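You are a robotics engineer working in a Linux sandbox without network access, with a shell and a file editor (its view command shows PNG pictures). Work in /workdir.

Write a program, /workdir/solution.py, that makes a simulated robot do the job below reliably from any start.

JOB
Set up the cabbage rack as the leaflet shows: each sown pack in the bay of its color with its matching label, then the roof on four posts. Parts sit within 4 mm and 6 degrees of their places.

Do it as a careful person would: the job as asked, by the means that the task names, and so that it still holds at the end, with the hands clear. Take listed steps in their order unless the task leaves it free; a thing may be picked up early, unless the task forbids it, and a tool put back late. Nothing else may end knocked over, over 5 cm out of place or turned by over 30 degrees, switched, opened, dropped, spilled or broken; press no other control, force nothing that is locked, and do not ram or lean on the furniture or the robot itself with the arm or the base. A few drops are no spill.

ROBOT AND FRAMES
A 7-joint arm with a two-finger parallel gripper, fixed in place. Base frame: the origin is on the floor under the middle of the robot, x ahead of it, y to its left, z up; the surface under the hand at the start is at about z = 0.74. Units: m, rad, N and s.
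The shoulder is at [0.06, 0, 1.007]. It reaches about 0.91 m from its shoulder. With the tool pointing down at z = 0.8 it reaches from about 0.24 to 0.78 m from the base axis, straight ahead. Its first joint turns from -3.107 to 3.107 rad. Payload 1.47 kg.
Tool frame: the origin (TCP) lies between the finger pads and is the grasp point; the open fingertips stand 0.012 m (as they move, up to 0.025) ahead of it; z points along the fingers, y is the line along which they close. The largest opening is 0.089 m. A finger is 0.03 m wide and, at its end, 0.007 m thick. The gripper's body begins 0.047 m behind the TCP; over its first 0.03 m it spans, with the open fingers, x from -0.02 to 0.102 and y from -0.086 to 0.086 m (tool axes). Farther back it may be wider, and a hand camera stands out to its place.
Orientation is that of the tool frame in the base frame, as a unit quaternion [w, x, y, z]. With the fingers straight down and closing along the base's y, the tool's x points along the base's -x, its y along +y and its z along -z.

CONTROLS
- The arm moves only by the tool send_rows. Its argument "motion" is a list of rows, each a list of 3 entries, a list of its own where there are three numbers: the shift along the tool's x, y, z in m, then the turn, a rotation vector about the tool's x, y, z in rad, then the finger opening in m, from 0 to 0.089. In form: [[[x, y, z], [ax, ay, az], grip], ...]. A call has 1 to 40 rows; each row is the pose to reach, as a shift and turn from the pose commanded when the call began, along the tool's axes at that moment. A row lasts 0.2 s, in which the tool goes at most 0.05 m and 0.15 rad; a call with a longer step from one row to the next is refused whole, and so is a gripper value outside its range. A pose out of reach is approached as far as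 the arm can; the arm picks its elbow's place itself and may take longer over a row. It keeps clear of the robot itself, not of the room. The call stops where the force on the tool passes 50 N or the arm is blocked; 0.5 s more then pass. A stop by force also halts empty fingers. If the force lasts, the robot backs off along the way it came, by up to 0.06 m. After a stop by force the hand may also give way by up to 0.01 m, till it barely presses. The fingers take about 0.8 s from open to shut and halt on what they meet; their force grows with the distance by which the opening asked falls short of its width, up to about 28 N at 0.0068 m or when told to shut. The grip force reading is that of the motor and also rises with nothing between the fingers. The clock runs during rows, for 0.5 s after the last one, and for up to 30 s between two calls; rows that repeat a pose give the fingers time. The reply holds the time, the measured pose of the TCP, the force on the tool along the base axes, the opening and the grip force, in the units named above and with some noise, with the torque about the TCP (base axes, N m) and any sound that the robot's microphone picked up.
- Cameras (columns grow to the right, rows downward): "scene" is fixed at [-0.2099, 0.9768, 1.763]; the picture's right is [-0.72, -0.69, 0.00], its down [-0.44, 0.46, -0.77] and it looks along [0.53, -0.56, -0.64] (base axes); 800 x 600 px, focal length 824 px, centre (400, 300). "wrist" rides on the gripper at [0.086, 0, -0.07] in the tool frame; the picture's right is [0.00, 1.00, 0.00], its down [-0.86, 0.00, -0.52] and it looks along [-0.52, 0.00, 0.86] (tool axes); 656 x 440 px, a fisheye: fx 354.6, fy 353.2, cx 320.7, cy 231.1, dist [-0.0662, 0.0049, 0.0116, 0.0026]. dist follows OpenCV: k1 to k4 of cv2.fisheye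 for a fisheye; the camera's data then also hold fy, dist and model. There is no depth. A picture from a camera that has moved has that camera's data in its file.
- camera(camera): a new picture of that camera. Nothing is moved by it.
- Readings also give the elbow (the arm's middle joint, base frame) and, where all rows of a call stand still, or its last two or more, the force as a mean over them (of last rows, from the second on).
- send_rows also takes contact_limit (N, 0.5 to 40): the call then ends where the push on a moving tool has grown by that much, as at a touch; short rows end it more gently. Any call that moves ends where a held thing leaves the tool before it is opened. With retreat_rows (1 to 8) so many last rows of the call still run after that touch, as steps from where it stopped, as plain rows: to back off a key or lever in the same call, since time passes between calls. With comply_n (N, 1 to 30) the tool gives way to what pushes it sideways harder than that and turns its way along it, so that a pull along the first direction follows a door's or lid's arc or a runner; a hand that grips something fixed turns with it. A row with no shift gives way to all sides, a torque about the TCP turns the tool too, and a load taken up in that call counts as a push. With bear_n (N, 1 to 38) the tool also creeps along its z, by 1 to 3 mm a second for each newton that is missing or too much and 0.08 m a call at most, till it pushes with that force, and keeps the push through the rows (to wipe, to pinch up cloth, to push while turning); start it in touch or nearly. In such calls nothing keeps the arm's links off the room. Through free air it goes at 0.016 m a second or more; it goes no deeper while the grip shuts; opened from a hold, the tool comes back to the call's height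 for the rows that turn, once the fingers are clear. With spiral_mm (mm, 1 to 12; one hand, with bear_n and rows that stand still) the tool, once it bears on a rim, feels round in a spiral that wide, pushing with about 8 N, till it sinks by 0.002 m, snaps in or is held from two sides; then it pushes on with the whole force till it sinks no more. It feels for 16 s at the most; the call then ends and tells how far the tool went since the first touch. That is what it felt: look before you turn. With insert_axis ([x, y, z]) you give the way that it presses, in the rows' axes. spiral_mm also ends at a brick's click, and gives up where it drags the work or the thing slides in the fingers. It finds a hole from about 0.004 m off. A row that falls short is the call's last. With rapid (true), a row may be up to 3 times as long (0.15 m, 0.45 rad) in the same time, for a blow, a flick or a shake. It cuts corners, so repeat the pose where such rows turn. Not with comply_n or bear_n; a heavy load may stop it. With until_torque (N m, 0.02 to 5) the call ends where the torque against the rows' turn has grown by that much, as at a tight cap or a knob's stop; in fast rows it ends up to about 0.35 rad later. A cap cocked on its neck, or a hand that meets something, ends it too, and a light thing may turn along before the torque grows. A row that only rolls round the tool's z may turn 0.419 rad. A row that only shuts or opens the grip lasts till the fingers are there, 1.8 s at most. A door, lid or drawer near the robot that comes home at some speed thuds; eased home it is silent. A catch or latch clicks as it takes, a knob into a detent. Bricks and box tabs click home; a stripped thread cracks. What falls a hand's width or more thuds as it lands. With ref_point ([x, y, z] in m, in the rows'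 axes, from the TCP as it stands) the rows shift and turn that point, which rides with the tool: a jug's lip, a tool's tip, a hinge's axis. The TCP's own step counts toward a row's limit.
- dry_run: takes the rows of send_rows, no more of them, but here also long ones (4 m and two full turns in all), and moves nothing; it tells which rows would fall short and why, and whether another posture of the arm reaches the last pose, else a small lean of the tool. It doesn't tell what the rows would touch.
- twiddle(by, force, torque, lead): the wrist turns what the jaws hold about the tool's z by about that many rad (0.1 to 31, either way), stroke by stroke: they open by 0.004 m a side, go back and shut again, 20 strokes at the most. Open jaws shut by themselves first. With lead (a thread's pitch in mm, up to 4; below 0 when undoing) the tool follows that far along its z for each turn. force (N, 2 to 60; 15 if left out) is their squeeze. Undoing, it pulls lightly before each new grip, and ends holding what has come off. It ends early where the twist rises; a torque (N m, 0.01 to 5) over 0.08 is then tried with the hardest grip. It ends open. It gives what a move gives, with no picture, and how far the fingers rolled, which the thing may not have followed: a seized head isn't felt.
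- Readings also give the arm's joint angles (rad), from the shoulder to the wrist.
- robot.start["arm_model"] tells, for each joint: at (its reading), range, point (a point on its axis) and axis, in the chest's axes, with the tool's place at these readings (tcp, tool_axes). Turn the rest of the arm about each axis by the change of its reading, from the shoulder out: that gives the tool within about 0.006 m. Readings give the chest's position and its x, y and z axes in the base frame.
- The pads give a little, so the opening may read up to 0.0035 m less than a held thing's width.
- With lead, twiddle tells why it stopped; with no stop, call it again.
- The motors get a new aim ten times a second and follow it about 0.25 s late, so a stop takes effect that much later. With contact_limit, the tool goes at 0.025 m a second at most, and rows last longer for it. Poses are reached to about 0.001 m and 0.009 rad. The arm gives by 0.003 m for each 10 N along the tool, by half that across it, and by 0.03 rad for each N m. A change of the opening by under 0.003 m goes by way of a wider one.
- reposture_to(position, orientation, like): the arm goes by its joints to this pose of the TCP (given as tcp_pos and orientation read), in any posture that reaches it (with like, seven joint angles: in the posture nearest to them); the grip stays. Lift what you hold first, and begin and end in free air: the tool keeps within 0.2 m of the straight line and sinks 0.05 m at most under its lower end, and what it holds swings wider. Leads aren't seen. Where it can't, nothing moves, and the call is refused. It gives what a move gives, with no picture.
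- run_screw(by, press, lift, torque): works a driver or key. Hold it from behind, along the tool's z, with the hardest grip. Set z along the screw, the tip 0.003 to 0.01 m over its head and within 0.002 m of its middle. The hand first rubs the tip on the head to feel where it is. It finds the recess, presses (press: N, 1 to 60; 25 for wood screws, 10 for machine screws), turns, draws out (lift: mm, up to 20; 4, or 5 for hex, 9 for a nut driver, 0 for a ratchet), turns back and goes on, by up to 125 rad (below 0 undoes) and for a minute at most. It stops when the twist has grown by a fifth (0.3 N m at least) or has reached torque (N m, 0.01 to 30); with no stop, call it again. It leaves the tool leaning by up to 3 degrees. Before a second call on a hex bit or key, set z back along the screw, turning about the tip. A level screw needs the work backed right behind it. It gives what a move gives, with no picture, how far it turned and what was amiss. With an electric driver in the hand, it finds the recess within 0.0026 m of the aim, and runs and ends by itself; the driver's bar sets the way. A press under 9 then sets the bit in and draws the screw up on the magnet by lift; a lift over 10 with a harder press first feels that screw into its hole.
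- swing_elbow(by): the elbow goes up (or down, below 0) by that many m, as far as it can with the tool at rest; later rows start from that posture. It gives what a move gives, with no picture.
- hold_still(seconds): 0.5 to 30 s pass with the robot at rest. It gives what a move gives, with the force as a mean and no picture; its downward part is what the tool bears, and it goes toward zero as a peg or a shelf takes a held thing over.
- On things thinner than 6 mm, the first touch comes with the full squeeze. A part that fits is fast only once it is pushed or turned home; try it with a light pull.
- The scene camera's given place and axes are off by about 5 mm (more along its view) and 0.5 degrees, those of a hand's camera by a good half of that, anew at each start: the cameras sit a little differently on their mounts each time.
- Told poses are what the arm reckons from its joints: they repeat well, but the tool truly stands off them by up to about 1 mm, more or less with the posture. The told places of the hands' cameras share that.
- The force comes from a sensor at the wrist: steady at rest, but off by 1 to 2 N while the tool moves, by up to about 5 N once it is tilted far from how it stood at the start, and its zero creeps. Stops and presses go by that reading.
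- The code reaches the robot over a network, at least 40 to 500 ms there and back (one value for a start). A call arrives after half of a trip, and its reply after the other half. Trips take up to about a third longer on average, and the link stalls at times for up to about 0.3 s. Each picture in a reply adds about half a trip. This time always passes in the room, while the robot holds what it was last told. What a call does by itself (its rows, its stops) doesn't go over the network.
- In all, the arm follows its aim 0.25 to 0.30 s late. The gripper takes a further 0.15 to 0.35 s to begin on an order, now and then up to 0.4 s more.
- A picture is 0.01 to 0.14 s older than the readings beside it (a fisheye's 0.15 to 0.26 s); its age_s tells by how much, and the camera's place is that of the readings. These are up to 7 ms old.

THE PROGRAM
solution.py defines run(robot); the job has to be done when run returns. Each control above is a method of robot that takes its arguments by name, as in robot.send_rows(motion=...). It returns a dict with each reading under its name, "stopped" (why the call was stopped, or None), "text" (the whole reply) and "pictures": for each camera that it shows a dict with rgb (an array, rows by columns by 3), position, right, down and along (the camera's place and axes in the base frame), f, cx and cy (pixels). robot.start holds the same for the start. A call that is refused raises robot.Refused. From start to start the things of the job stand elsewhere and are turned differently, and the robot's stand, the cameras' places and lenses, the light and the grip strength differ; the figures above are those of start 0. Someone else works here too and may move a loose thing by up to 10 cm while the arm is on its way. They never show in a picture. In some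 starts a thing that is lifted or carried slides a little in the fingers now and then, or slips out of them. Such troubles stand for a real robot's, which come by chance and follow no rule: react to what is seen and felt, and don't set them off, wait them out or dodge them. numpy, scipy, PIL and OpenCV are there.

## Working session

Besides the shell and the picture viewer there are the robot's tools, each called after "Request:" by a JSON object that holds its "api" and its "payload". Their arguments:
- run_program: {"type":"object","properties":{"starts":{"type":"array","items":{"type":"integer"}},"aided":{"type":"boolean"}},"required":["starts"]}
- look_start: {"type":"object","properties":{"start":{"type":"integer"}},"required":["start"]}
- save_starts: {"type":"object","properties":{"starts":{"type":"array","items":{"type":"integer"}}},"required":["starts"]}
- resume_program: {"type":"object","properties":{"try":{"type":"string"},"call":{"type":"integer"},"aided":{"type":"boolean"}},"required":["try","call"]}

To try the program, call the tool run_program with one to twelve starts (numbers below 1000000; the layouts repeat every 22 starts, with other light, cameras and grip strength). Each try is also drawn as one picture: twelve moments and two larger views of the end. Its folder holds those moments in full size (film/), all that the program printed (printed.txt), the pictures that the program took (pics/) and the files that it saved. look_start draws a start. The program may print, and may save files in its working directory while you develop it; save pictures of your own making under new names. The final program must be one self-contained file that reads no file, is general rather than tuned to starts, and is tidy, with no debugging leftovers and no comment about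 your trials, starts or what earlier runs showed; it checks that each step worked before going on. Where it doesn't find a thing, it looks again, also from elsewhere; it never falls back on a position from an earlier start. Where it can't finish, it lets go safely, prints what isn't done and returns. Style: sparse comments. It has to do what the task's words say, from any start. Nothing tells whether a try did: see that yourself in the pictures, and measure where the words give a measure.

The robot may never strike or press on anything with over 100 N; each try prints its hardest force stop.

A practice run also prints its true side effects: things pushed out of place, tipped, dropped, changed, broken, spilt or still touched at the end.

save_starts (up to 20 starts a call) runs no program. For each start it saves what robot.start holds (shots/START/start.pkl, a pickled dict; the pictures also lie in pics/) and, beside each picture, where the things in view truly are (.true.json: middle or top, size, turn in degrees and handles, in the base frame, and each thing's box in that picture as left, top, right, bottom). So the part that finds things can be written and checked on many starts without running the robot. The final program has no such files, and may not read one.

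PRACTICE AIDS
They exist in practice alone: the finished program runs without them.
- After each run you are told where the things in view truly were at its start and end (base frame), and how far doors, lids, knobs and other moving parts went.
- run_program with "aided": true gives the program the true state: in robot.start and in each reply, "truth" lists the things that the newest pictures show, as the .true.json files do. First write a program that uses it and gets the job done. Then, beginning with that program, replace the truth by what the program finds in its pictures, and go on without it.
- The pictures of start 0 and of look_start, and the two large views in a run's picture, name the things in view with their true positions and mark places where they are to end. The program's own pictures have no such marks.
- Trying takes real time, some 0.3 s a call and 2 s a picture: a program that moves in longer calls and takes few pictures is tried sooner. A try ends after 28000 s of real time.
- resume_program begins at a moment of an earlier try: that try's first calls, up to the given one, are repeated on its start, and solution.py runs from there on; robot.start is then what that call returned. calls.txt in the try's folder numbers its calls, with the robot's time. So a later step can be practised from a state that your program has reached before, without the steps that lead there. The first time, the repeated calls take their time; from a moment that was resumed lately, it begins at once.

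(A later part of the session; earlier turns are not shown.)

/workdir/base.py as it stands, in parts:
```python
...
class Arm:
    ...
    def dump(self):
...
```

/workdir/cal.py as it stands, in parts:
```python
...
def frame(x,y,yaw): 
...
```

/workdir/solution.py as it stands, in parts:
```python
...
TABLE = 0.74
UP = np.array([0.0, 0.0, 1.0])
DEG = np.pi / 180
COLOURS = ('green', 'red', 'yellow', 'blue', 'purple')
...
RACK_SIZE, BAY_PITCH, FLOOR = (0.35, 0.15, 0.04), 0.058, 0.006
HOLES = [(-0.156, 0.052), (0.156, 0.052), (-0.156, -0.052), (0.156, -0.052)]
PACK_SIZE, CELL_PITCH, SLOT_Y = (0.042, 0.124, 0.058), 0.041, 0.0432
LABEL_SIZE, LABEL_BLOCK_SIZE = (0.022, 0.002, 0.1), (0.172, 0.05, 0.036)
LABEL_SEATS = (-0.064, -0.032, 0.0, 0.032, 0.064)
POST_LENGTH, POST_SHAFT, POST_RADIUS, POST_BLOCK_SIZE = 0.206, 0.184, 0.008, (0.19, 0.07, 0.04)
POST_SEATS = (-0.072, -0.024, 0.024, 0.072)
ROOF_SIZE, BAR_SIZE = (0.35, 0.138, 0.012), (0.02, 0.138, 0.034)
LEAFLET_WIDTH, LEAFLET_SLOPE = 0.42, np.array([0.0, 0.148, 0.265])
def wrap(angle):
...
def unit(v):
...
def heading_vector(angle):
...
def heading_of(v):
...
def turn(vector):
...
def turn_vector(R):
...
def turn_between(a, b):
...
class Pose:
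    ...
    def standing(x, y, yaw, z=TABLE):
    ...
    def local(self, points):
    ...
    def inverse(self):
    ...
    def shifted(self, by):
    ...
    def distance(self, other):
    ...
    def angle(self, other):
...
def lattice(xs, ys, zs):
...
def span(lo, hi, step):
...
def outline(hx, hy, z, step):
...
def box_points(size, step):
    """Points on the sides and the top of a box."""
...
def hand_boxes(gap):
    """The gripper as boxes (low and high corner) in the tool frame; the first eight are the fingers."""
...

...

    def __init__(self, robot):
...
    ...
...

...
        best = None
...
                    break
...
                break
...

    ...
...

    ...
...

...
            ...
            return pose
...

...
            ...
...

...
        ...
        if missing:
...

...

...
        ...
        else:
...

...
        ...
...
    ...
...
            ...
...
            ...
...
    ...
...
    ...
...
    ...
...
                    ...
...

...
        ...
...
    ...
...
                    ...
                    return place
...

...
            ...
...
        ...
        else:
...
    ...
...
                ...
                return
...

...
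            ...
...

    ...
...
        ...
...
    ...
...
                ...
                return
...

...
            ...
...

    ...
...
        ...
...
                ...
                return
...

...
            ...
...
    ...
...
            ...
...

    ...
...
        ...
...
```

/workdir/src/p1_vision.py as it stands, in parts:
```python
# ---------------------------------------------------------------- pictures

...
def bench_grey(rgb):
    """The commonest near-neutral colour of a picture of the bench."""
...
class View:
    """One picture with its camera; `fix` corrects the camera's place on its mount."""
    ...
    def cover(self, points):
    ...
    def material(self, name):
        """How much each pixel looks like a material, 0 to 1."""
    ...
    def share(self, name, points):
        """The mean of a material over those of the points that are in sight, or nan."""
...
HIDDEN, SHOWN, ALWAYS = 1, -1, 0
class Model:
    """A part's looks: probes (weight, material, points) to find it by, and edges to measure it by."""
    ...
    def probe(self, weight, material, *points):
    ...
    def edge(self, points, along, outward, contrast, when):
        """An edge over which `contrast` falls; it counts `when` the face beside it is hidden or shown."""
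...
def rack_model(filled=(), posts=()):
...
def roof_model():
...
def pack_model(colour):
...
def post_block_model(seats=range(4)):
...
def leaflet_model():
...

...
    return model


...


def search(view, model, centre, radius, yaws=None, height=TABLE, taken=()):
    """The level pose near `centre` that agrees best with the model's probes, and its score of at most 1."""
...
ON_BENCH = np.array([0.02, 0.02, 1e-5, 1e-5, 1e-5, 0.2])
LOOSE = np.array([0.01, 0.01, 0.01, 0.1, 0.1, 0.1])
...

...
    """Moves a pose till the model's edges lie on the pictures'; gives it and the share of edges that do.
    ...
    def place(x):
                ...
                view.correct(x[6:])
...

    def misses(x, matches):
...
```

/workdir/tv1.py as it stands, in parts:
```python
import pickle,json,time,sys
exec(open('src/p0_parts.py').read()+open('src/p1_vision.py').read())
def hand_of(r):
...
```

```bash
cd /workdir
python3 - <<'E'
s=open('src/p1_vision.py').read()
s=s.replace('''def search(view, model, centre,''','''def post_model(eye):
    """A post as it shows from `eye`, which is given in the post's own frame."""
    model, towards = Model(), heading_of(eye)
    darker = np.array([0.0, -0.5, -0.5])
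    beside = np.arccos(min(1.0, POST_RADIUS / np.hypot(*eye[:2])))
    for side in (-beside, beside):
        out = heading_vector(towards + side)
        model.edge(POST_RADIUS * out + np.outer(span(0.005, POST_SHAFT - 0.005, 0.004), UP), UP, out, darker, ALWAYS)
    out = np.array([heading_vector(towards + a) for a in beside * np.linspace(-0.75, 0.75, 11)])
    model.edge(POST_RADIUS * out + 0.002 * UP, np.cross(UP, out), unit(out - UP), darker, ALWAYS)
    model.probe(1, 'post', lattice(0, 0, span(0.03, 0.17, 0.01)))
    return model


def agreement(view, model, pose):
    """The score of `search` for one pose, over the probes that are in sight."""
    shares = [(weight, view.share(material, pose(points))) for weight, material, points in model.probes]
    shares = [(weight, share) for weight, share in shares if not np.isnan(share)]
    return sum(w * s for w, s in shares) / max(1.5, sum(max(w, 0) for w, _ in shares))


def search(view, model, centre,''')
s=s.replace("def fit(views, model, start, freedom=ON_BENCH, reach=0.006, fix=None):","def fit(views, model, start, freedom=ON_BENCH, reach=0.006, pivot=np.zeros(3), fix=None):")
s=s.replace("        return start @ Pose(x[:3], turn(x[3:6]))\n","        R = turn(x[3:6])\n        return start @ Pose(x[:3] + pivot - R @ pivot, R)\n")
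open('src/p1_vision.py','w').write(s)
E
cat > src/p2_arm.py <<'E'
# ---------------------------------------------------------------- the arm

FLIP = np.diag([1.0, -1.0, -1.0])
SHOULDER = np.array([0.06, 0.0, 1.007])
ARM_LENGTH, HAND_LENGTH, WRIST_OFFSET = 0.649, 0.247, 0.076
CAMERA_AT = np.array([0.086, 0.0, -0.07])
OPEN = 0.089


class Setback(Exception):
    """A step did not work out."""


def tool(heading, lean=0.0, roll=0.0):
    """Tool axes: fingers down and the camera's side toward `heading`, then the fingers leant that way."""
    return Rotation.from_euler('ZYX', [heading, -lean, roll]).as_matrix() @ FLIP


def tool_angles(R):
    return Rotation.from_matrix(R @ FLIP).as_euler('ZYX') * (1, -1, 1)


def azimuth(point):
    return heading_of(point - SHOULDER)


def radius(point):
    return np.hypot(*(point - SHOULDER)[:2])


def wrist_of(pose):
    return pose.p - HAND_LENGTH * pose.R[:, 2]


def spare_reach(pose):
    """By how much a pose lies within the arm's reach, toward its outer or its inner limit."""
    v = wrist_of(pose) - SHOULDER
    along = v @ pose.R[:, 2]
    across = np.sqrt(max(v @ v - along ** 2, 0))
    return min(ARM_LENGTH - np.hypot(across - WRIST_OFFSET, along), np.hypot(v[0], v[1]) - 0.2)


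def wrist_twist(pose):
    """About how far the last joint is from the middle of its range."""
    return wrap(tool_angles(pose.R)[0] - azimuth(wrist_of(pose)))


def within_reach(pose, spare=0.01):
    for _ in range(40):
        if spare_reach(pose) >= spare:
            break
        outward = heading_vector(azimuth(wrist_of(pose)))
        pose = pose.shifted((0.01 if radius(wrist_of(pose)) < 0.3 else -0.01) * outward)
    return pose


def box_distance(points, boxes):
    middle, half = boxes.mean(axis=1), (boxes[:, 1] - boxes[:, 0]) / 2
    d = np.abs(points[:, None].astype(np.float32) - middle) - half
    return (np.linalg.norm(np.maximum(d, 0), axis=2) + np.minimum(d.max(axis=2), 0)).min(initial=1.0)


def clearance(pose, gap, obstacles, load=None):
    """The least distance of the hand from the bench and the obstacles, and of its load from the obstacles."""
    boxes = hand_boxes(gap)
    middle, half = boxes.mean(axis=1), (boxes[:, 1] - boxes[:, 0]) / 2
    least = (pose(middle)[:, 2] - half @ np.abs(pose.R[2])).min() - TABLE
    points = pose.local(obstacles)
    near = (np.abs(points - (0.03, 0, -0.14)) < (0.11, 0.12, 0.2)).all(axis=1)
    least = min(least, box_distance(points[near], boxes))
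    if load is not None:
        held, size = load
        points, box = held.local(points), np.array([[(-size[0] / 2, -size[1] / 2, 0), (size[0] / 2, size[1] / 2, size[2])]])
        least = min(least, box_distance(points[((points > box[0, 0] - 0.03) & (points < box[0, 1] + 0.03)).all(axis=1)], box))
    return min(least, 0.03)


class Arm:
    def __init__(self, robot):
        self.robot, self.grip = robot, OPEN
        self.read(robot.start)

    def read(self, reply, aim=None):
        w, x, y, z = reply['orientation']
        self.pose = Pose(reply['tcp_pos'], Rotation.from_quat([x, y, z, w]).as_matrix())
        self.gap, self.joints = reply['finger_gap'], np.array(reply['joint angles'])
        self.force = np.array(reply['ft_force'])
        # Rows count from the commanded pose, which is not told; it is followed here and drawn toward the readings.
        if aim is None or aim.distance(self.pose) > 0.003 or aim.angle(self.pose) > 0.025:
            self.aim = self.pose
        else:
            self.aim = Pose(aim.p + 0.3 * (self.pose.p - aim.p), aim.R @ turn(0.3 * turn_vector(aim.R.T @ self.pose.R)))

    def follow(self, poses, **options):
        """Runs through the poses, one a row; tells whether it got to the end without a stop."""
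        for first in range(0, len(poses), 40):
            part = poses[first:first + 40]
            steps = [self.aim.inverse() @ pose for pose in part]
            rows = [[step.p.tolist(), turn_vector(step.R).tolist(), float(self.grip)] for step in steps]
            reply = self.robot.send_rows(motion=rows, **options)
            self.read(reply, None if reply['stopped'] else part[-1])
            if reply['stopped'] or self.pose.distance(part[-1]) > 0.006 or self.pose.angle(part[-1]) > 0.04:
                note('   stop', reply['stopped'], self.pose.p, part[-1].p, self.force, self.joints, [v for k, v in reply.items() if 'reach' in k])  # DEV
                return False
        return True

    def route(self, goals, step=0.035, swing=0.12):
        """Rows through the goals, with the hand turning the way that the last joint allows."""
        poses, here = [], self.aim
        twist = -self.joints[6] + wrap(wrist_twist(here) + self.joints[6])
        for goal in goals:
            before, after = tool_angles(here.R), tool_angles(goal.R)
            change = wrap(after - before)
            twist += change[0] - wrap(azimuth(wrist_of(goal)) - azimuth(wrist_of(here)))
            if abs(twist) > np.pi + 0.3 or (abs(twist) > np.pi and abs(change[0]) > 0.6):
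                change[0] += wrap(twist) - twist
                twist = wrap(twist)
            count = int(np.ceil(max(goal.distance(here) / step, np.abs(change).sum() / swing, 1e-6)))
            poses += [Pose(here.p + k * (goal.p - here.p), tool(*(before + k * change))) for k in np.arange(1, count + 1) / count]
            here = goal
        return poses

    def move(self, *goals, step=0.035):
        poses = self.route(goals, step)
        if not self.follow(poses + 2 * poses[-1:]):
            raise Setback('the arm was stopped on its way')

    def shift(self, by, step=0.02):
        self.move(self.aim.shifted(by), step=step)

    def feel(self, goal, limit, step=0.005):
        """Moves slowly and stops at a touch; tells whether it touched."""
        return not self.follow(self.route([goal], step), contact_limit=limit)

    def set_grip(self, opening):
        if opening != self.grip:
            self.grip = opening
            self.follow(3 * [self.aim])

    def settle(self):
        self.read(self.robot.hold_still(seconds=0.5), self.aim)


E
cat > src/p3_job.py <<'E'
# ---------------------------------------------------------------- the bench

SIZES = {'rack': RACK_SIZE, 'roof': ROOF_SIZE, 'post block': POST_BLOCK_SIZE, 'label block': LABEL_BLOCK_SIZE,
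         **{colour: PACK_SIZE for colour in COLOURS}}
POST_SIZE = (2 * POST_RADIUS, 2 * POST_RADIUS, POST_LENGTH)
SHAPES = {**{name: box_points(size, 0.005 if name in COLOURS else 0.008) for name, size in SIZES.items()},
          'label': box_points(LABEL_SIZE, 0.006),
          'post': np.vstack([np.vstack([r * heading_vector(a) + np.outer(span(lo, hi, 0.006), UP) for a in np.arange(6) * np.pi / 3])
                             for r, lo, hi in ((POST_RADIUS, 0, POST_SHAFT), (0.005, POST_SHAFT, POST_LENGTH))]),
          'leaflet': np.vstack([lattice(span(-0.215, 0.215, 0.01), *(k * LEAFLET_SLOPE[1:])) for k in span(0, 1, 0.03)])}
SHAPES['roof'] = np.vstack([SHAPES['roof'], box_points(BAR_SIZE, 0.008)])
SLOT_FLOOR = 0.012


class Bench:
    """What is known of the things on the bench, and the looks and moves that keep clear of them."""

    def __init__(self, robot):
        self.robot, self.arm = robot, Arm(robot)
        self.grey = bench_grey(robot.start['pictures']['wrist']['rgb'])
        self.fix = np.zeros(6)
        self.at = {}
        self.bays, self.label_seats, self.post_seats = {}, {}, [0, 1, 2, 3]
        self.packs_in, self.labels_in, self.posts_in = set(), set(), set()
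        self.held = None

    def model(self, name):
        if name == 'rack':
            return rack_model([self.bays[colour] for colour in self.packs_in], self.posts_in)
        if name == 'post block':
            return post_block_model(self.post_seats)
        return pack_model(name) if name in COLOURS else {'roof': roof_model, 'label block': label_block_model}[name]()

    def bay(self, colour):
        return self.at['rack'] @ Pose([(self.bays[colour] - 2) * BAY_PITCH, 0, FLOOR])

    def hole(self, k):
        return self.at['rack'] @ Pose([*HOLES[k], FLOOR])

    def slot(self, colour):
        return self.at[colour] @ Pose([0, SLOT_Y, SLOT_FLOOR])

    def stored_label(self, colour):
        return self.at['label block'] @ Pose([LABEL_SEATS[self.label_seats[colour]], 0, FLOOR])

    def stored_post(self, k):
        return self.at['post block'] @ Pose([POST_SEATS[k], 0, FLOOR])

    def obstacles(self, *without):
        things = {name: pose(SHAPES[name]) for name, pose in self.at.items()}
        things.update({('label', c): self.stored_label(c)(SHAPES['label']) for c in self.label_seats})
        things.update({('label', c): self.slot(c)(SHAPES['label']) for c in self.labels_in})
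        things.update({('post', k): self.hole(k)(SHAPES['post']) for k in self.posts_in})
        if 'post block' in self.at:
            things.update({('stored post', k): self.stored_post(k)(SHAPES['post']) for k in self.post_seats})
        return np.vstack([np.zeros((0, 3))] + [points for name, points in things.items() if name not in without])

    def travel(self, goal, *without):
        """Takes the hand and its load to a pose by the lowest way that is clear."""
        arm, obstacles = self.arm, self.obstacles(*without)
        start = arm.aim
        ends = [clearance(pose, arm.gap, obstacles, self.held) for pose in (start, goal)]
        low, high = sorted((start.p[2], goal.p[2]))
        best = None
        for height, inward in [(None, 0)] + [(high + up, inward) for up in (0, 0.03, 0.06, 0.1, 0.15, 0.22) for inward in (0, 0.08)]:
            goals = [goal]
            if height is not None:
                over = [within_reach(pose.shifted((height - pose.p[2]) * UP), min(0.01, spare_reach(pose))) for pose in (start, goal)]
                drawn = [within_reach(pose.shifted(-inward * heading_vector(azimuth(pose.p)))) for pose in over]
                goals = [over[0], *(drawn if inward else []), over[1], goal]
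            poses = arm.route(goals, 0.015, 0.12)
            merit = min(spare_reach(pose) for pose in poses) - min(0.004, spare_reach(start), spare_reach(goal)) + 1e-4
            for pose in poses:
                if best is not None and merit < best[0]:
                    break
                wanted = min(0.012, *[end - 0.001 + 0.15 * pose.distance(at) for end, at in zip(ends, (start, goal))])
                merit = min(merit, clearance(pose, arm.gap, obstacles, self.held) - wanted)
            if best is None or merit > best[0]:
                best = merit, goals
            if merit >= 0:
                break
        if best[0] < 0: note('   tight way', best[0], ends, goal.p)  # DEV
        if best[0] < -0.01:
            raise Setback('no clear way')
        arm.move(*best[1])

    def look(self):
        picture = self.robot.camera(camera='wrist')['pictures']['wrist']
        return View(picture, self.grey, self.fix, self.arm.pose, self.arm.gap)

    def look_at(self, point, height, back=0.0, heading=None):
        """A picture of a point from about `height` above it and `back` before it, or as near to that as can be."""
        heading = azimuth(point) if heading is None else heading
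        obstacles, options = self.obstacles(), []
        for further, higher, off in itertools.product((0, 0.04, 0.08, 0.14, 0.2, -0.04, -0.08, -0.12), (0, 0.04, 0.1), (0, -10, -20, 10)):
            eye = point + (height + higher) * UP - (back + further) * heading_vector(heading)
            R = tool(heading, np.arctan2(back + further, height + higher) + (24 + off) * DEG)
            options.append((abs(further) + higher + 0.002 * abs(off), Pose(eye - R @ CAMERA_AT, R)))
        for _, pose in sorted(options, key=lambda option: option[0]):
            if spare_reach(pose) > 0.015 and clearance(pose, self.arm.gap, obstacles, self.held) > 0.02:
                self.travel(pose)
                return self.look()
        raise Setback('no place to look from')

    def taken(self, name):
        others = [n for n in self.at if n in SIZES and n != name]
        return [(self.at[n], SIZES[n]) for n in others if n in ('rack', 'roof') or ('block' in n and 'block' in name)]

    def spot(self, name, view, centre, within):
        """Searches a picture for a thing that stands on the bench; gives its pose, or None, and a score."""
        model = self.model(name)
        pose, score = search(view, model, centre, within, taken=self.taken(name))
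        pose, quality = fit([view], model, pose)
        if score < 0.5 or quality < 0.5 or agreement(view, model, pose) < 0.72:
            return None, 0.0
        return self.facing(name, pose), score + 0.3 * quality

    def facing(self, name, pose):
        """Of the two ways that a two-sided thing can be read, the one known before, else that of the rack."""
        like = self.at.get(name, self.at.get('rack'))
        if name in COLOURS or name == 'rack' or like is None or pose.R[:, 0] @ like.R[:, 0] >= 0:
            return pose
        return pose @ Pose(np.zeros(3), turn(np.pi * UP))

    def measure(self, name, view):
        """Updates a thing's pose from a picture, also if it has been moved; tells whether it was seen."""
        model = self.model(name)
        pose, quality = fit([view], model, self.at[name])
        score = agreement(view, model, pose)
        note('   measure', name, quality, score, (pose.p - self.at[name].p) * 1000, wrap(pose.yaw - self.at[name].yaw) / DEG, off_truth(name, pose))  # DEV
        if quality < 0.6 or score < 0.72 or pose.distance(self.at[name]) > 0.006:
            pose, _ = self.spot(name, view, self.at[name].p, 0.16)
            note('   searched', name, None if pose is None else (pose.p - self.at[name].p) * 1000)  # DEV
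            if pose is None:
                return False
        if name == 'rack':
            for colour in self.packs_in:
                self.at[colour] = pose @ self.at['rack'].inverse() @ self.at[colour]
        self.at[name] = pose
        return True

    def survey(self, names):
        """Sweeps the bench from above till the named things are found."""
        found = {name: (0.0, None) for name in names}
        middle = azimuth(self.at['rack'].p if 'rack' in self.at else self.arm.pose.p)
        for count, (side, lean) in enumerate(((0, 40), (38, 42), (-34, 40), (20, 25), (-20, 25), (60, 45), (-55, 45), (90, 40), (-85, 40))):
            heading = middle + side * DEG
            if abs(heading) > 2.2:
                continue
            self.travel(Pose(SHOULDER + 0.42 * heading_vector(heading) + 0.1 * UP, tool(heading, lean * DEG)))
            view = self.look()
            for name in names:
                pose, score = self.spot(name, view, SHOULDER + 0.55 * heading_vector(heading), 0.42)
                if score > found[name][0]:
                    found[name] = score, pose
                    self.at[name] = pose
            note('survey', side, {n: round(float(s), 2) for n, (s, _) in found.items()})  # DEV
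            if min(score for score, _ in found.values()) > (0.98 if count < 4 else 0.7):
                break
        missing = [name for name in names if found[name][1] is None]
        if missing:
            raise Setback('not found: ' + ', '.join(missing))

    def locate(self, name, height=0.26):
        """Looks at a thing from close by; if it is not there, from higher up and then all over the bench."""
        for rise in (0, 0.14, None):
            if rise is None:
                self.survey([name])
            view = self.look_at(self.at[name].p + 0.04 * UP, height + (rise or 0))
            if self.measure(name, view):
                return view
        raise Setback(name + ' not found')

    def get_to_know(self):
        """Finds everything, and the hand camera's true place on its mount."""
        arm = self.arm
        first = View(self.robot.start['pictures']['wrist'], self.grey, hand=arm.pose)
        pose, _ = self.spot('rack', first, arm.pose.p, 0.5)
        arm.move(within_reach(Pose([*arm.pose.p[:2], 1.1], arm.aim.R)))
        if pose is None:
            self.survey(['rack'])
        else:
            self.at['rack'] = pose
        self.survey(list(SIZES))
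        rack = self.at['rack']
        view = self.look_at(rack([0, 0.04, 0.04]), 0.4)
        self.grey = bench_grey(self.robot.camera(camera='wrist')['pictures']['wrist']['rgb']) if False else self.grey  # DEV
        if not self.measure('rack', view):
            view = self.locate('rack', 0.4)
        rack = self.at['rack']
        self.at['leaflet'], _ = search(view, leaflet_model(), rack([0, 0.17, 0]), 0.14, rack.yaw + np.arange(-30, 31, 2) * DEG)
        self.calibrate(view)

    def calibrate(self, overview):
        rack, model, views = self.at['rack'], self.model('rack'), [overview]
        back = rack.yaw + np.pi / 2
        for heading, lean, height in ((90, 0, 0.25), (0, 0, 0.17), (-90, 0, 0.25), (0, 30, 0.17)):
            self.travel(within_reach(Pose(rack([0, -0.03, height]), tool(back + heading * DEG, lean * DEG)), 0.03))
            views.append(self.look())
        fix = self.fix.copy()
        pose, quality = fit(views, model, rack, reach=0.008, fix=fix)
        note('calibrated', fix * 1000, quality, off_truth('rack', pose))  # DEV
        if quality < 0.7:
            raise Setback('the pictures of the rack do not agree')
        self.fix, self.at['rack'] = fix, pose
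        tags = [pose(lattice((k - 2) * BAY_PITCH + span(-0.018, 0.018, 0.006), -0.068, RACK_SIZE[2])) for k in range(5)]
        self.bays = match_colours([overview, views[-1]], tags, COLOURS)


def match_colours(views, places, colours):
    """Which of the places, each a set of points, shows which colour."""
    shares = np.nan_to_num([[[view.share(c, points) for points in places] for c in colours] for view in views]).max(axis=0)
    order = max(itertools.permutations(range(len(places)), len(colours)), key=lambda o: shares[range(len(colours)), o].sum())
    note('   colours', order, shares[range(len(colours)), order])  # DEV
    if shares[range(len(colours)), order].min() < 0.25:
        raise Setback('the colours could not be told')
    return dict(zip(colours, order))


E
cat > src/p4_steps.py <<'E'
# ---------------------------------------------------------------- the job

class Job(Bench):
    def take(self, grasp, name, size, pose, width):
        """Goes in to a grasp and shuts on a thing of about the given width."""
        arm = self.arm
        if arm.feel(grasp, 5):
            arm.shift(-0.03 * grasp.R[:, 2])
            raise Setback('the fingers met something on the way to the ' + name)
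        opening = arm.grip
        arm.set_grip(0.0)
        note('   gripped', name, arm.gap, arm.force)  # DEV
        if not width[0] <= arm.gap <= width[1]:
            arm.set_grip(opening)
            arm.shift(-0.04 * grasp.R[:, 2])
            raise Setback('the fingers missed the ' + name)
        self.held = arm.pose.inverse() @ pose, size

    def release(self, opening, away):
        self.arm.set_grip(opening)
        self.held = None
        self.arm.shift(away, 0.012)

    @property
    def load(self):
        return self.arm.pose @ self.held[0]

    def hand_for(self, pose):
        """The hand's pose that puts its load at a pose."""
        return pose @ self.held[0].inverse()

    def lower(self, to, limit):
        """Lowers the load till it rests; gives its height over the pose where it should."""
        arm = self.arm
        goal = Pose(arm.aim.p + to.p - self.load.p, arm.aim.R)
        if not arm.feel(goal.shifted(0.006 * UP), limit):
            arm.feel(goal.shifted(-0.005 * UP), limit, 0.0012)
        note('   lowered', (self.load.p - to.p) * 1000, arm.force, arm.gap)  # DEV
        return self.load.p[2] - to.p[2]

    # ---- packs

    def pack_grasp(self, colour, obstacles):
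        """The upright grasp that takes a pack straight to its bay, with an opening and its clearance."""
        pack = self.at[colour]
        grasp = Pose(pack([0, 0, PACK_SIZE[2] + 0.006]), tool(pack.yaw + np.pi / 2))
        if spare_reach(grasp.shifted(0.08 * UP)) < 0.008:
            return grasp, OPEN, -1.0
        options = [(min(clearance(grasp, gap, obstacles), (gap - PACK_SIZE[0]) / 2), gap) for gap in (0.066, 0.06, 0.055, 0.05)]
        room, gap = max(options)
        return grasp, gap, room

    def far_grasp(self, colour, obstacles):
        """The least slanted grasp on a pack that the arm can reach, with an opening."""
        pack = self.at[colour]
        surface, options = pack(SHAPES[colour]), []
        for along, lean, side, sign in itertools.product((0, -0.02, 0.02, -0.04, 0.04, -0.046, 0.046), range(0, 62, 4), range(-60, 61, 6), (1, -1)):
            z = np.sin(lean * DEG) * heading_vector(azimuth(pack.p) + side * DEG) - np.cos(lean * DEG) * UP
            slant = np.arcsin(abs(z @ pack.R[:, 0]))
            y = sign * unit(pack.R[:, 0] - z * (z @ pack.R[:, 0]))
            R = np.array([np.cross(y, z), y, z]).T
            tips = pack([0, along, PACK_SIZE[2] - 0.016 - 0.021 * abs(y[2])])
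            grasp = Pose(tips - 0.023 * z, R)
            if slant < 40 * DEG and R[2, 0] > -0.2 and (lean or not side) and spare_reach(grasp) > -0.005 and abs(wrist_twist(grasp)) < 2.9:
                options.append((slant / DEG + 0.15 * lean + 120 * abs(along), grasp))
        for _, grasp in sorted(options, key=lambda option: option[0]):
            points = grasp.local(surface)
            between = points[(abs(points[:, 0]) < 0.016) & (points[:, 2] < 0.023), 1]
            grasp = grasp.shifted((between.max() + between.min()) / 2 * grasp.R[:, 1])
            if spare_reach(grasp) < 0.005:
                continue
            for play in (0.028, 0.02, 0.012):
                gap = min(OPEN, np.ptp(between) + play)
                if all(clearance(grasp.shifted(-back * grasp.R[:, 2]), gap, obstacles) > 0.004 and
                       clearance(grasp.shifted(-back * grasp.R[:, 2]), gap, surface) > 0.002 for back in (0, 0.025, 0.05)):
                    return grasp, gap
        raise Setback('the %s pack cannot be reached' % colour)

    def see_held_pack(self, colour, guesses=()):
        """Measures where the pack sits in the fingers; gives the picture with the pack blanked out."""
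        view, model = self.look(), pack_model(colour)
        starts = [self.load, *guesses]
        starts += [self.load @ Pose([0, y, z]) for y, z in ((0, -0.008), (0.008, 0), (-0.008, 0))]
        fits = [fit([view], model, start, LOOSE, pivot=PACK_SIZE[2] * UP) for start in starts]
        pose, quality = max(fits, key=lambda f: f[1] + agreement(view, model, f[0]) - 3 * f[0].distance(self.load))
        note('   held', colour, quality, agreement(view, model, pose), self.load.local(pose.p) * 1000, turn_vector(self.load.R.T @ pose.R) / DEG, off_truth(colour, pose))  # DEV
        if quality < 0.5 or agreement(view, model, pose) < 0.6 or self.arm.gap < 0.02:
            raise Setback('the %s pack is not seen in the fingers' % colour)
        self.held = self.arm.pose.inverse() @ pose, PACK_SIZE
        view.cover(pose(SHAPES[colour]))
        return view

    def free_place(self, colour):
        """A place on the bench where the held pack can be set down and taken again upright."""
        obstacles, origin, options = self.obstacles(colour), self.at[colour], []
        for r, side, yaw in itertools.product((0.64, 0.59, 0.54, 0.48), range(-30, 31, 5), range(-180, 180, 15)):
            p = SHOULDER + r * heading_vector(azimuth(origin.p) + side * DEG)
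            place = Pose.standing(*p[:2], origin.yaw + yaw * DEG)
            corners = place(outline(0.021, 0.062, 0, 1))[:, :2]
            if all(cv2.pointPolygonTest(self.ground, tuple(c), False) >= 0 for c in corners):
                options.append((place.distance(origin) + 0.001 * abs(yaw), place))
        for room in (0.022, 0.01):
            for _, place in sorted(options, key=lambda option: option[0]):
                hand, again = self.hand_for(place), Pose(place([0, 0, PACK_SIZE[2] + 0.006]), tool(place.yaw + np.pi / 2))
                if (min(spare_reach(hand), spare_reach(hand.shifted(0.08 * UP))) > 0.02
                        and max(abs(wrist_twist(hand)), abs(wrist_twist(again))) < 2.7
                        and clearance(hand, OPEN, obstacles) > 0.004
                        and clearance(again, 0.066, obstacles, (again.inverse() @ place, PACK_SIZE)) > room):
                    return place
        raise Setback('no free place for the %s pack' % colour)

    def fetch_pack(self, colour):
        """Brings a pack that cannot be taken upright to where it can."""
        arm = self.arm
        self.locate(colour, 0.22)
        for _ in range(3):
            grasp, gap = self.far_grasp(colour, self.obstacles(colour))
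            before = self.at[colour]
            note('   far grasp', before.local(grasp.p) * 1000, tool_angles(before.R.T @ grasp.R) / DEG, gap, spare_reach(grasp))  # DEV
            arm.set_grip(gap)
            self.travel(grasp.shifted(-0.055 * grasp.R[:, 2]))
            if not self.measure(colour, self.look()):
                self.locate(colour)
            elif self.at[colour].distance(before) < 0.006 and self.at[colour].angle(before) < 5 * DEG:
                break
        else:
            raise Setback('the %s pack does not stay in place' % colour)
        pack = self.at[colour]
        self.take(pack @ before.inverse() @ grasp, colour + ' pack', PACK_SIZE, pack, (0.03, 0.065))
        arm.shift(0.02 * UP - 0.008 * heading_vector(azimuth(pack.p)), 0.008)
        square = turn_vector(turn_between(self.load.R[:, 0], arm.pose.R[:, 1] * np.sign(arm.pose.R[:, 1] @ self.load.R[:, 0])))
        pivot = arm.pose([0, 0, 0.01])
        self.see_held_pack(colour, [Pose(pivot, turn(k * square)) @ Pose(-pivot) @ self.load for k in (0.33, 0.67, 1)])
        place = self.free_place(colour)
        self.travel(self.hand_for(place.shifted(0.02 * UP)), colour)
        self.see_held_pack(colour)
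        arm.move(self.hand_for(place.shifted(0.015 * UP)))
        self.lower(place, 4)
        self.at[colour] = place
        self.release(min(OPEN, arm.gap + 0.025), -0.05 * arm.aim.R[:, 2] + 0.01 * UP)

    def pick_pack(self, colour):
        arm = self.arm
        for _ in range(4):
            grasp, gap, room = self.pack_grasp(colour, self.obstacles(colour))
            if room < 0.003:
                self.fetch_pack(colour)
                continue
            before = self.at[colour]
            arm.set_grip(gap)
            self.travel(grasp.shifted(0.045 * UP))
            if not self.measure(colour, self.look()):
                self.locate(colour)
            elif self.at[colour].distance(before) < 0.01 and self.at[colour].angle(before) < 8 * DEG:
                grasp = self.pack_grasp(colour, self.obstacles(colour))[0]
                arm.move(grasp.shifted(0.028 * UP))
                self.take(grasp, colour + ' pack', PACK_SIZE, self.at[colour], (0.036, 0.046))
                arm.shift(0.03 * UP, 0.01)
                return
        raise Setback('the %s pack could not be taken' % colour)

    def place_pack(self, colour):
        arm = self.arm
        for _ in range(4):
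            before = self.bay(colour)
            self.travel(self.hand_for(before.shifted(0.072 * UP)), colour)
            if not self.measure('rack', self.see_held_pack(colour)):
                self.locate('rack', 0.35)
                continue
            bay = self.bay(colour)
            if bay.distance(before) > 0.01 or self.load.angle(bay) > 10 * DEG:
                continue
            arm.move(self.hand_for(bay.shifted(0.068 * UP)))
            if self.lower(bay, 5) < 0.005:
                self.at[colour] = bay
                self.release(0.051, 0.05 * UP)
                return
            arm.move(Pose([*arm.aim.p[:2], self.hand_for(bay).p[2] + 0.07], arm.aim.R), step=0.01)
        raise Setback('the %s pack does not go into its bay' % colour)

    def check_pack(self, colour, view):
        bay = self.bay(colour)
        pose, quality = fit([view], pack_model(colour), self.at[colour], LOOSE / 3, pivot=PACK_SIZE[2] * UP)
        note('   in bay', colour, quality, bay.local(pose.p) * 1000, turn_vector(bay.R.T @ pose.R) / DEG, off_truth(colour, pose))  # DEV
        if quality < 0.5 or pose.distance(bay) > 0.004 or pose.angle(bay) > 5 * DEG:
            return False
        self.at[colour] = pose
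        return True

    def do_pack(self, colour):
        self.pick_pack(colour)
        self.place_pack(colour)
        if not self.check_pack(colour, self.look()):
            raise Setback('the %s pack does not sit in its bay' % colour)
        self.packs_in.add(colour)

    def next_pack(self, colours):
        return max(colours, key=lambda c: (round(self.pack_grasp(c, self.obstacles(c))[2], 3), -radius(self.at[c].p)))

    # ---- labels

    def read_labels(self):
        block = self.at['label block']
        for _ in range(3):
            view = self.look_at(block.p + 0.06 * UP, 0.17, 0.09, block.yaw + np.pi / 2)
            if not self.measure('label block', view):
                self.locate('label block')
            elif self.at['label block'].distance(block) < 0.02:
                break
            block = self.at['label block']
        edges = [self.at['label block'](lattice(x + np.array([-0.0095, 0.0095]), 0, span(0.042, 0.1, 0.005))) for x in LABEL_SEATS]
        view.maps.update({c: view.material(c + ' rim') for c in COLOURS})
        self.label_seats = match_colours([view], edges, [c for c in COLOURS if c not in self.labels_in])

    def label_grasp(self, colour):
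        label, obstacles, options = self.stored_label(colour), self.obstacles(('label', colour)), []
        for heading in (label.yaw, label.yaw + np.pi):
            grasp = Pose(label([0, 0, LABEL_SIZE[2] - 0.012]), tool(heading))
            there = self.slot(colour) @ label.inverse() @ grasp
            room = min(clearance(pose.shifted(up * UP), 0.022, obstacles) for pose in (grasp, there) for up in (0, 0.05))
            options.append((round(room, 3), -max(abs(wrist_twist(grasp)), abs(wrist_twist(there))), len(options), grasp))
        return max(options)[-1]

    def pick_label(self, colour):
        arm = self.arm
        arm.set_grip(0.022)
        for _ in range(4):
            before, grasp = self.stored_label(colour), self.label_grasp(colour)
            self.travel(grasp.shifted(0.075 * UP))
            if not self.measure('label block', self.look()):
                self.locate('label block')
            label = self.stored_label(colour)
            if label.distance(before) < 0.01 and label.angle(before) < 8 * DEG:
                grasp = label @ before.inverse() @ grasp
                arm.move(grasp.shifted(0.045 * UP))
                self.take(grasp, colour + ' label', LABEL_SIZE, label, (0.001, 0.004))
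                del self.label_seats[colour]
                arm.shift(0.045 * UP, 0.01)
                return
        raise Setback('the %s label could not be taken' % colour)

    def place_label(self, colour):
        arm, depth = self.arm, PACK_SIZE[2] - SLOT_FLOOR
        for _ in range(3):
            self.travel(self.hand_for(self.slot(colour).shifted((depth + 0.015) * UP)))
            view = self.look()
            self.measure('rack', view)
            self.check_pack(colour, view)
            slot = self.slot(colour)
            arm.move(self.hand_for(slot.shifted((depth + 0.006) * UP)))
            if self.lower(slot, 3) < 0.02:
                self.release(0.012, 0.06 * UP)
                self.labels_in.add(colour)
                return
            arm.shift(0.015 * UP)
        raise Setback('the %s label does not go into its slot' % colour)

    def do_label(self, colour):
        self.pick_label(colour)
        self.place_label(colour)

    # ---- posts

    def post_grasp(self, seat, k):
        post, obstacles, options = self.stored_post(seat), self.obstacles(('stored post', seat)), []
        point = post([0, 0, POST_SHAFT - 0.014])
        for lean, side in itertools.product((15, 20, 25, 30, 36, 42), range(-60, 61, 10)):
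            grasp = Pose(point, tool(azimuth(point) + side * DEG, lean * DEG))
            there = self.hole(k)([0, 0, POST_SHAFT + 0.045])
            if min(spare_reach(grasp.shifted(0.06 * UP)), spare_reach(Pose(there, tool(azimuth(there), lean * DEG)))) > 0.012:
                room = min(clearance(grasp.shifted(up * UP), 0.034, obstacles) for up in (0, 0.02, 0.04))
                options.append((min(room, 0.008) * 1e4 - lean - 0.2 * abs(side), len(options), grasp))
        if not options:
            raise Setback('the post cannot be reached')
        return max(options)[-1]

    def pick_post(self, seat, k):
        arm = self.arm
        arm.set_grip(0.034)
        for _ in range(4):
            before, grasp = self.stored_post(seat), self.post_grasp(seat, k)
            self.travel(within_reach(grasp.shifted(0.08 * UP)))
            if not self.measure('post block', self.look()):
                self.locate('post block', 0.36)
            post = self.stored_post(seat)
            if post.distance(before) < 0.01 and post.angle(before) < 8 * DEG:
                grasp = grasp.shifted(post.p - before.p)
                arm.move(grasp.shifted(0.066 * UP))
                self.take(grasp, 'post', POST_SIZE, post, (0.012, 0.019))
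                self.post_seats.remove(seat)
                arm.shift(0.046 * UP, 0.008)
                return
        raise Setback('the post could not be taken')

    def see_held_post(self):
        view, pose = self.look(), self.load
        pivot = pose.local(self.arm.pose.p)
        for reach in (0.008, 0.003):
            model = post_model(pose.local(view.camera.p))
            pose, quality = fit([view], model, pose, np.array([0.001, 0.001, 0.001, 0.05, 0.05, 1e-5]), reach, pivot)
        note('   held post', quality, (pose.p - self.load.p) * 1000, pose.tilt / DEG, off_truth('post', pose))  # DEV
        if quality < 0.3 or self.arm.gap < 0.01:
            raise Setback('the post is not seen in the fingers')
        self.held = self.arm.pose.inverse() @ pose, POST_SIZE
        view.cover(pose(SHAPES['post']))
        return view

    def place_post(self, k):
        arm, depth = self.arm, RACK_SIZE[2] - FLOOR
        for _ in range(4):
            hole = self.hole(k)
            outward = heading_vector(azimuth(hole.p))
            facing = turn(wrap(azimuth(hole.p) - tool_angles(arm.aim.R)[0]) * UP)
            upright = facing @ turn_between(self.load.R[:, 2], UP) @ self.load.R
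            self.travel(self.hand_for(Pose(hole.p + (depth + 0.012) * UP - 0.022 * outward, upright)))
            if not self.measure('rack', self.see_held_post()):
                self.locate('rack', 0.42)
                continue
            if self.hole(k).distance(hole) > 0.008 or self.load.tilt > 1.0 * DEG:
                continue
            hole = self.hole(k)
            arm.shift(hole.p + (depth + 0.006) * UP - self.load.p)
            if not arm.feel(arm.aim.shifted(hole.p + (depth - 0.008) * UP - self.load.p), 4, 0.0015) and self.lower(hole, 8) < 0.005:
                self.release(0.034, 0.065 * UP)
                self.posts_in.add(k)
                return
            arm.shift((hole.p[2] + depth + 0.01 - self.load.p[2]) * UP, 0.008)
        raise Setback('the post does not go into its hole')

    def do_post(self, k):
        self.pick_post(self.post_seats[0], k)
        self.place_post(k)

    # ---- roof

    def do_roof(self):
        arm = self.arm
        self.locate('rack', 0.4)
        arm.set_grip(0.06)
        for _ in range(4):
            before = self.at['roof']
            grasp = Pose(before([0, 0, 0.041]), tool(before.yaw + np.pi / 2))
            self.travel(grasp.shifted(0.08 * UP))
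            if not self.measure('roof', self.look()):
                self.locate('roof')
            roof = self.at['roof']
            if roof.distance(before) < 0.01 and roof.angle(before) < 8 * DEG:
                break
        grasp = roof @ before.inverse() @ grasp
        arm.move(grasp.shifted(0.03 * UP))
        self.take(grasp, 'roof', (*ROOF_SIZE[:2], BAR_SIZE[2]), roof, (0.016, 0.024))
        arm.shift(0.03 * UP, 0.008)
        seat = self.at['rack'] @ Pose((FLOOR + POST_SHAFT) * UP)
        self.travel(self.hand_for(seat.shifted(0.04 * UP)), 'roof')
        pose, quality = fit([self.look()], roof_model(), self.load, LOOSE, pivot=0.03 * UP)
        note('   held roof', quality, self.load.local(pose.p) * 1000, turn_vector(self.load.R.T @ pose.R) / DEG, off_truth('roof', pose))  # DEV
        self.held = arm.pose.inverse() @ pose, self.held[1]
        arm.move(self.hand_for(seat.shifted(0.03 * UP)))
        self.lower(seat, 6)
        self.at['roof'] = seat
        self.release(0.05, 0.06 * UP)

    def complete(self):
        self.get_to_know()
        self.ground = cv2.convexHull(np.vstack([self.at[n](SHAPES[n])[:, :2] for n in SIZES]).astype(np.float32))
        while len(self.packs_in) < 5:
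            colour = self.next_pack(set(COLOURS) - self.packs_in)
            note('PACK', colour)  # DEV
            self.do_pack(colour)
        self.read_labels()
        for colour in COLOURS:
            note('LABEL', colour)  # DEV
            self.do_label(colour)
        self.locate('post block', 0.36)
        for k in range(4):
            note('POST', k)  # DEV
            self.do_post(k)
        note('ROOF')  # DEV
        self.do_roof()


def run(robot):
    Job(robot).complete()
E
cat > src/dev.py <<'E'


import pickle, traceback, time
_LOG, _TRUTH, _NOTES, _T = [], [], [], [0]
def _fmt(v):
    if isinstance(v, np.ndarray): return '[' + ' '.join(('%.3f' if np.abs(v).max(initial=0) < 1.2 and len(v) == 3 and abs(v[2]) > .7 and False else '%.3g') % x for x in np.round(v, 4).ravel()) + ']'
    if isinstance(v, (float, np.floating)): return '%.3g' % v
    return str(v)[:150]
def note(*a):
    _NOTES.append('%d %.0fs ' % (len(_LOG), _T[0]) + ' '.join(_fmt(v) for v in a))
def off_truth(name, pose):
    full, h = {'rack': ('rack base', .02), 'roof': ('rack roof', .017), 'post': ('roof post', .103), 'post block': ('post block', .02), 'label block': ('label block', .018)}.get(name, (name + ' cell pack', .029))
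    if name.endswith(' label'): full, h = name[:-6] + ' stake label', .05
    c = pose([0, 0, h]); T = [t for t in _TRUTH if t['name'] == full]
    if not T: return ''
    t = min(T, key=lambda t: np.linalg.norm(c - t['centre']))
    return 'T[%.1f %.1f %.1f y%.1f t%d]' % (*((c - t['centre']) * 1000), wrap(2 * (pose.yaw - t['yaw'] * DEG)) / 2 / DEG, t['tilt'])
class _Spy:
    def __init__(s, robot): s._r = robot; s.start = robot.start; s.Refused = robot.Refused
    def __getattr__(s, name):
        f = getattr(s._r, name)
        def call(**kw):
            r = f(**kw); c = dict(r); _T[0] = r.get('t', _T[0])
            if r.get('truth'): _TRUTH[:] = r['truth'] if isinstance(r['truth'], list) else r['truth']['things']
            c['pictures'] = {k: {**p, 'rgb': cv2.imencode('.png', p['rgb'])[1]} for k, p in r.get('pictures', {}).items()}
            _LOG.append((name, kw, c))
            if any('sound' in k or 'heard' in k for k in r): note('   SOUND', [v for k, v in r.items() if 'sound' in k or 'heard' in k])
            return r
        return call
_run = run
def run(robot):
    t0 = time.process_time()
    try:
        _run(_Spy(robot))
    except Exception:
        note('CRASH'); _NOTES.append(traceback.format_exc()); print(traceback.format_exc()[-400:])
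    finally:
        note('cpu', time.process_time() - t0)
        pickle.dump((robot.start, _LOG), open('log.pkl', 'wb')); open('notes.txt', 'w').write('\n'.join(_NOTES) + '\n')
E
cat > build.sh <<'E'
#!/bin/bash
cd /workdir
if [ "$1" = final ]; then cat src/p[0-9]*.py | grep -v '# DEV$' > solution.py; else cat src/p[0-9]*.py src/dev.py > solution.py; fi
python3 -m py_compile solution.py && wc -l solution.py
E
chmod +x build.sh; sed -i '/if False else self.grey  # DEV/d' src/p3_job.py; ./build.sh
```

```text
1268 solution.py
```

Request:
{"api": "run_program", "payload": {"starts": [0], "aided": true}}

```text
start 0: the program ran to its end; ended at 15 s after 5 calls; force stops 0; side effects: none; picture: runs/006_start0/film.png
truly, at the start (base frame, m): rack base middle [0.547, 0.089, 0.76], turned -95.0 degrees; green cell pack middle [0.6, 0.431, 0.769], turned 80.0 degrees; green stake label middle [0.403, -0.245, 0.796], turned -119.0 degrees; red cell pack middle [0.388, 0.521, 0.769], turned 84.0 degrees; red stake label middle [0.45, -0.161, 0.796], turned -119.0 degrees; yellow cell pack middle [0.659, 0.564, 0.769], turned 53.0 degrees; yellow stake label middle [0.387, -0.273, 0.796], turned -119.0 degrees; blue cell pack middle [0.582, 0.323, 0.769], turned -81.0 degrees; blue stake label middle [0.432, -0.187, 0.796], turned -119.0 degrees; purple cell pack middle [0.427, 0.364, 0.769], turned 177.0 degrees; purple stake label middle [0.416, -0.215, 0.796], turned -119.0 degrees; roof post middle [0.624, -0.166, 0.849], turned -68.0 degrees; roof post middle [0.642, -0.21, 0.849], turned -68.0 degrees; roof post middle [0.66, -0.255, 0.849], turned -68.0 degrees; roof post middle [0.678, -0.299, 0.849], turned -68.0 degrees; rack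 roof middle [0.347, 0.103, 0.757], turned -90.0 degrees
truly, at the end (base frame, m): rack base middle [0.547, 0.089, 0.76], turned -95.0 degrees; green cell pack middle [0.6, 0.431, 0.769], turned 80.0 degrees; green stake label middle [0.403, -0.245, 0.796], turned -119.0 degrees; red cell pack middle [0.388, 0.521, 0.769], turned 84.0 degrees; red stake label middle [0.45, -0.161, 0.796], turned -119.0 degrees; yellow cell pack middle [0.659, 0.564, 0.769], turned 53.0 degrees; yellow stake label middle [0.387, -0.273, 0.796], turned -119.0 degrees; blue cell pack middle [0.582, 0.323, 0.769], turned -81.0 degrees; blue stake label middle [0.432, -0.187, 0.796], turned -119.0 degrees; purple cell pack middle [0.427, 0.364, 0.769], turned 177.0 degrees; purple stake label middle [0.416, -0.215, 0.796], turned -119.0 degrees; roof post middle [0.624, -0.166, 0.849], turned -68.0 degrees; roof post middle [0.642, -0.21, 0.849], turned -68.0 degrees; roof post middle [0.66, -0.255, 0.849], turned -68.0 degrees; roof post middle [0.678, -0.299, 0.849], turned -68.0 degrees; rack roof middle [0.347, 0.103, 0.757], turned -90.0 degrees
(list(SIZES))
    ~~~~~~~~~~~^^^^^^^^^^^^^
  File "solution.py", line 778, in survey
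    self.travel(Pose(SHOULDER + 0.42 * heading_vector(heading) + 0.1 * UP, tool(heading, lean * DEG)))
    ~~~~~~~~~~~^^^^^^^^^^^^^^^^^^^^^^^^^^^^^^^^^^^^^^^^^^^^^^^^^^^^^^^^^^^^^^^^^^^^^^^^^^^^^^^^^^^^^^^
  File "solution.py", line 712, in travel
    raise Setback('no clear way')
<run_path>.Setback: no clear way
```

```bash
cd /workdir; d=$(ls -d runs/* | tail -1); cat $d/notes.txt | cut -c1-260
```

```text
3 10s survey 0 {'rack': 1.22, 'roof': 1.07, 'post block': 1.16, 'label block': 0.0, 'green': 1.21, 'red': 0.0, 'yellow': 0.0, 'blue': 1.28, 'purple': 1.24}
5 14s survey 38 {'rack': 1.22, 'roof': 1.07, 'post block': 1.16, 'label block': 0.0, 'green': 1.28, 'red': 1.22, 'yellow': 1.09, 'blue': 1.28, 'purple': 1.24}
5 14s    tight way -0.0262 [0.03, 0.03] [0.444 -0.17 1.11]
5 14s CRASH
Traceback (most recent call last):
  File "solution.py", line 1263, in run
    _run(_Spy(robot))
    ~~~~^^^^^^^^^^^^^
  File "solution.py", line 1229, in run
    Job(robot).complete()
    ~~~~~~~~~~~~~~~~~~~^^
  File "solution.py", line 1210, in complete
    self.get_to_know()
    ~~~~~~~~~~~~~~~~^^
  File "solution.py", line 812, in get_to_know
    self.survey(list(SIZES))
    ~~~~~~~~~~~^^^^^^^^^^^^^
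  File "solution.py", line 778, in survey
    self.travel(Pose(SHOULDER + 0.42 * heading_vector(heading) + 0.1 * UP, tool(heading, lean * DEG)))
    ~~~~~~~~~~~^^^^^^^^^^^^^^^^^^^^^^^^^^^^^^^^^^^^^^^^^^^^^^^^^^^^^^^^^^^^^^^^^^^^^^^^^^^^^^^^^^^^^^^
  File "solution.py", line 712, in travel
    raise Setback('no clear way')
<run_path>.Setback: no clear way

5 14s cpu 2.43
```

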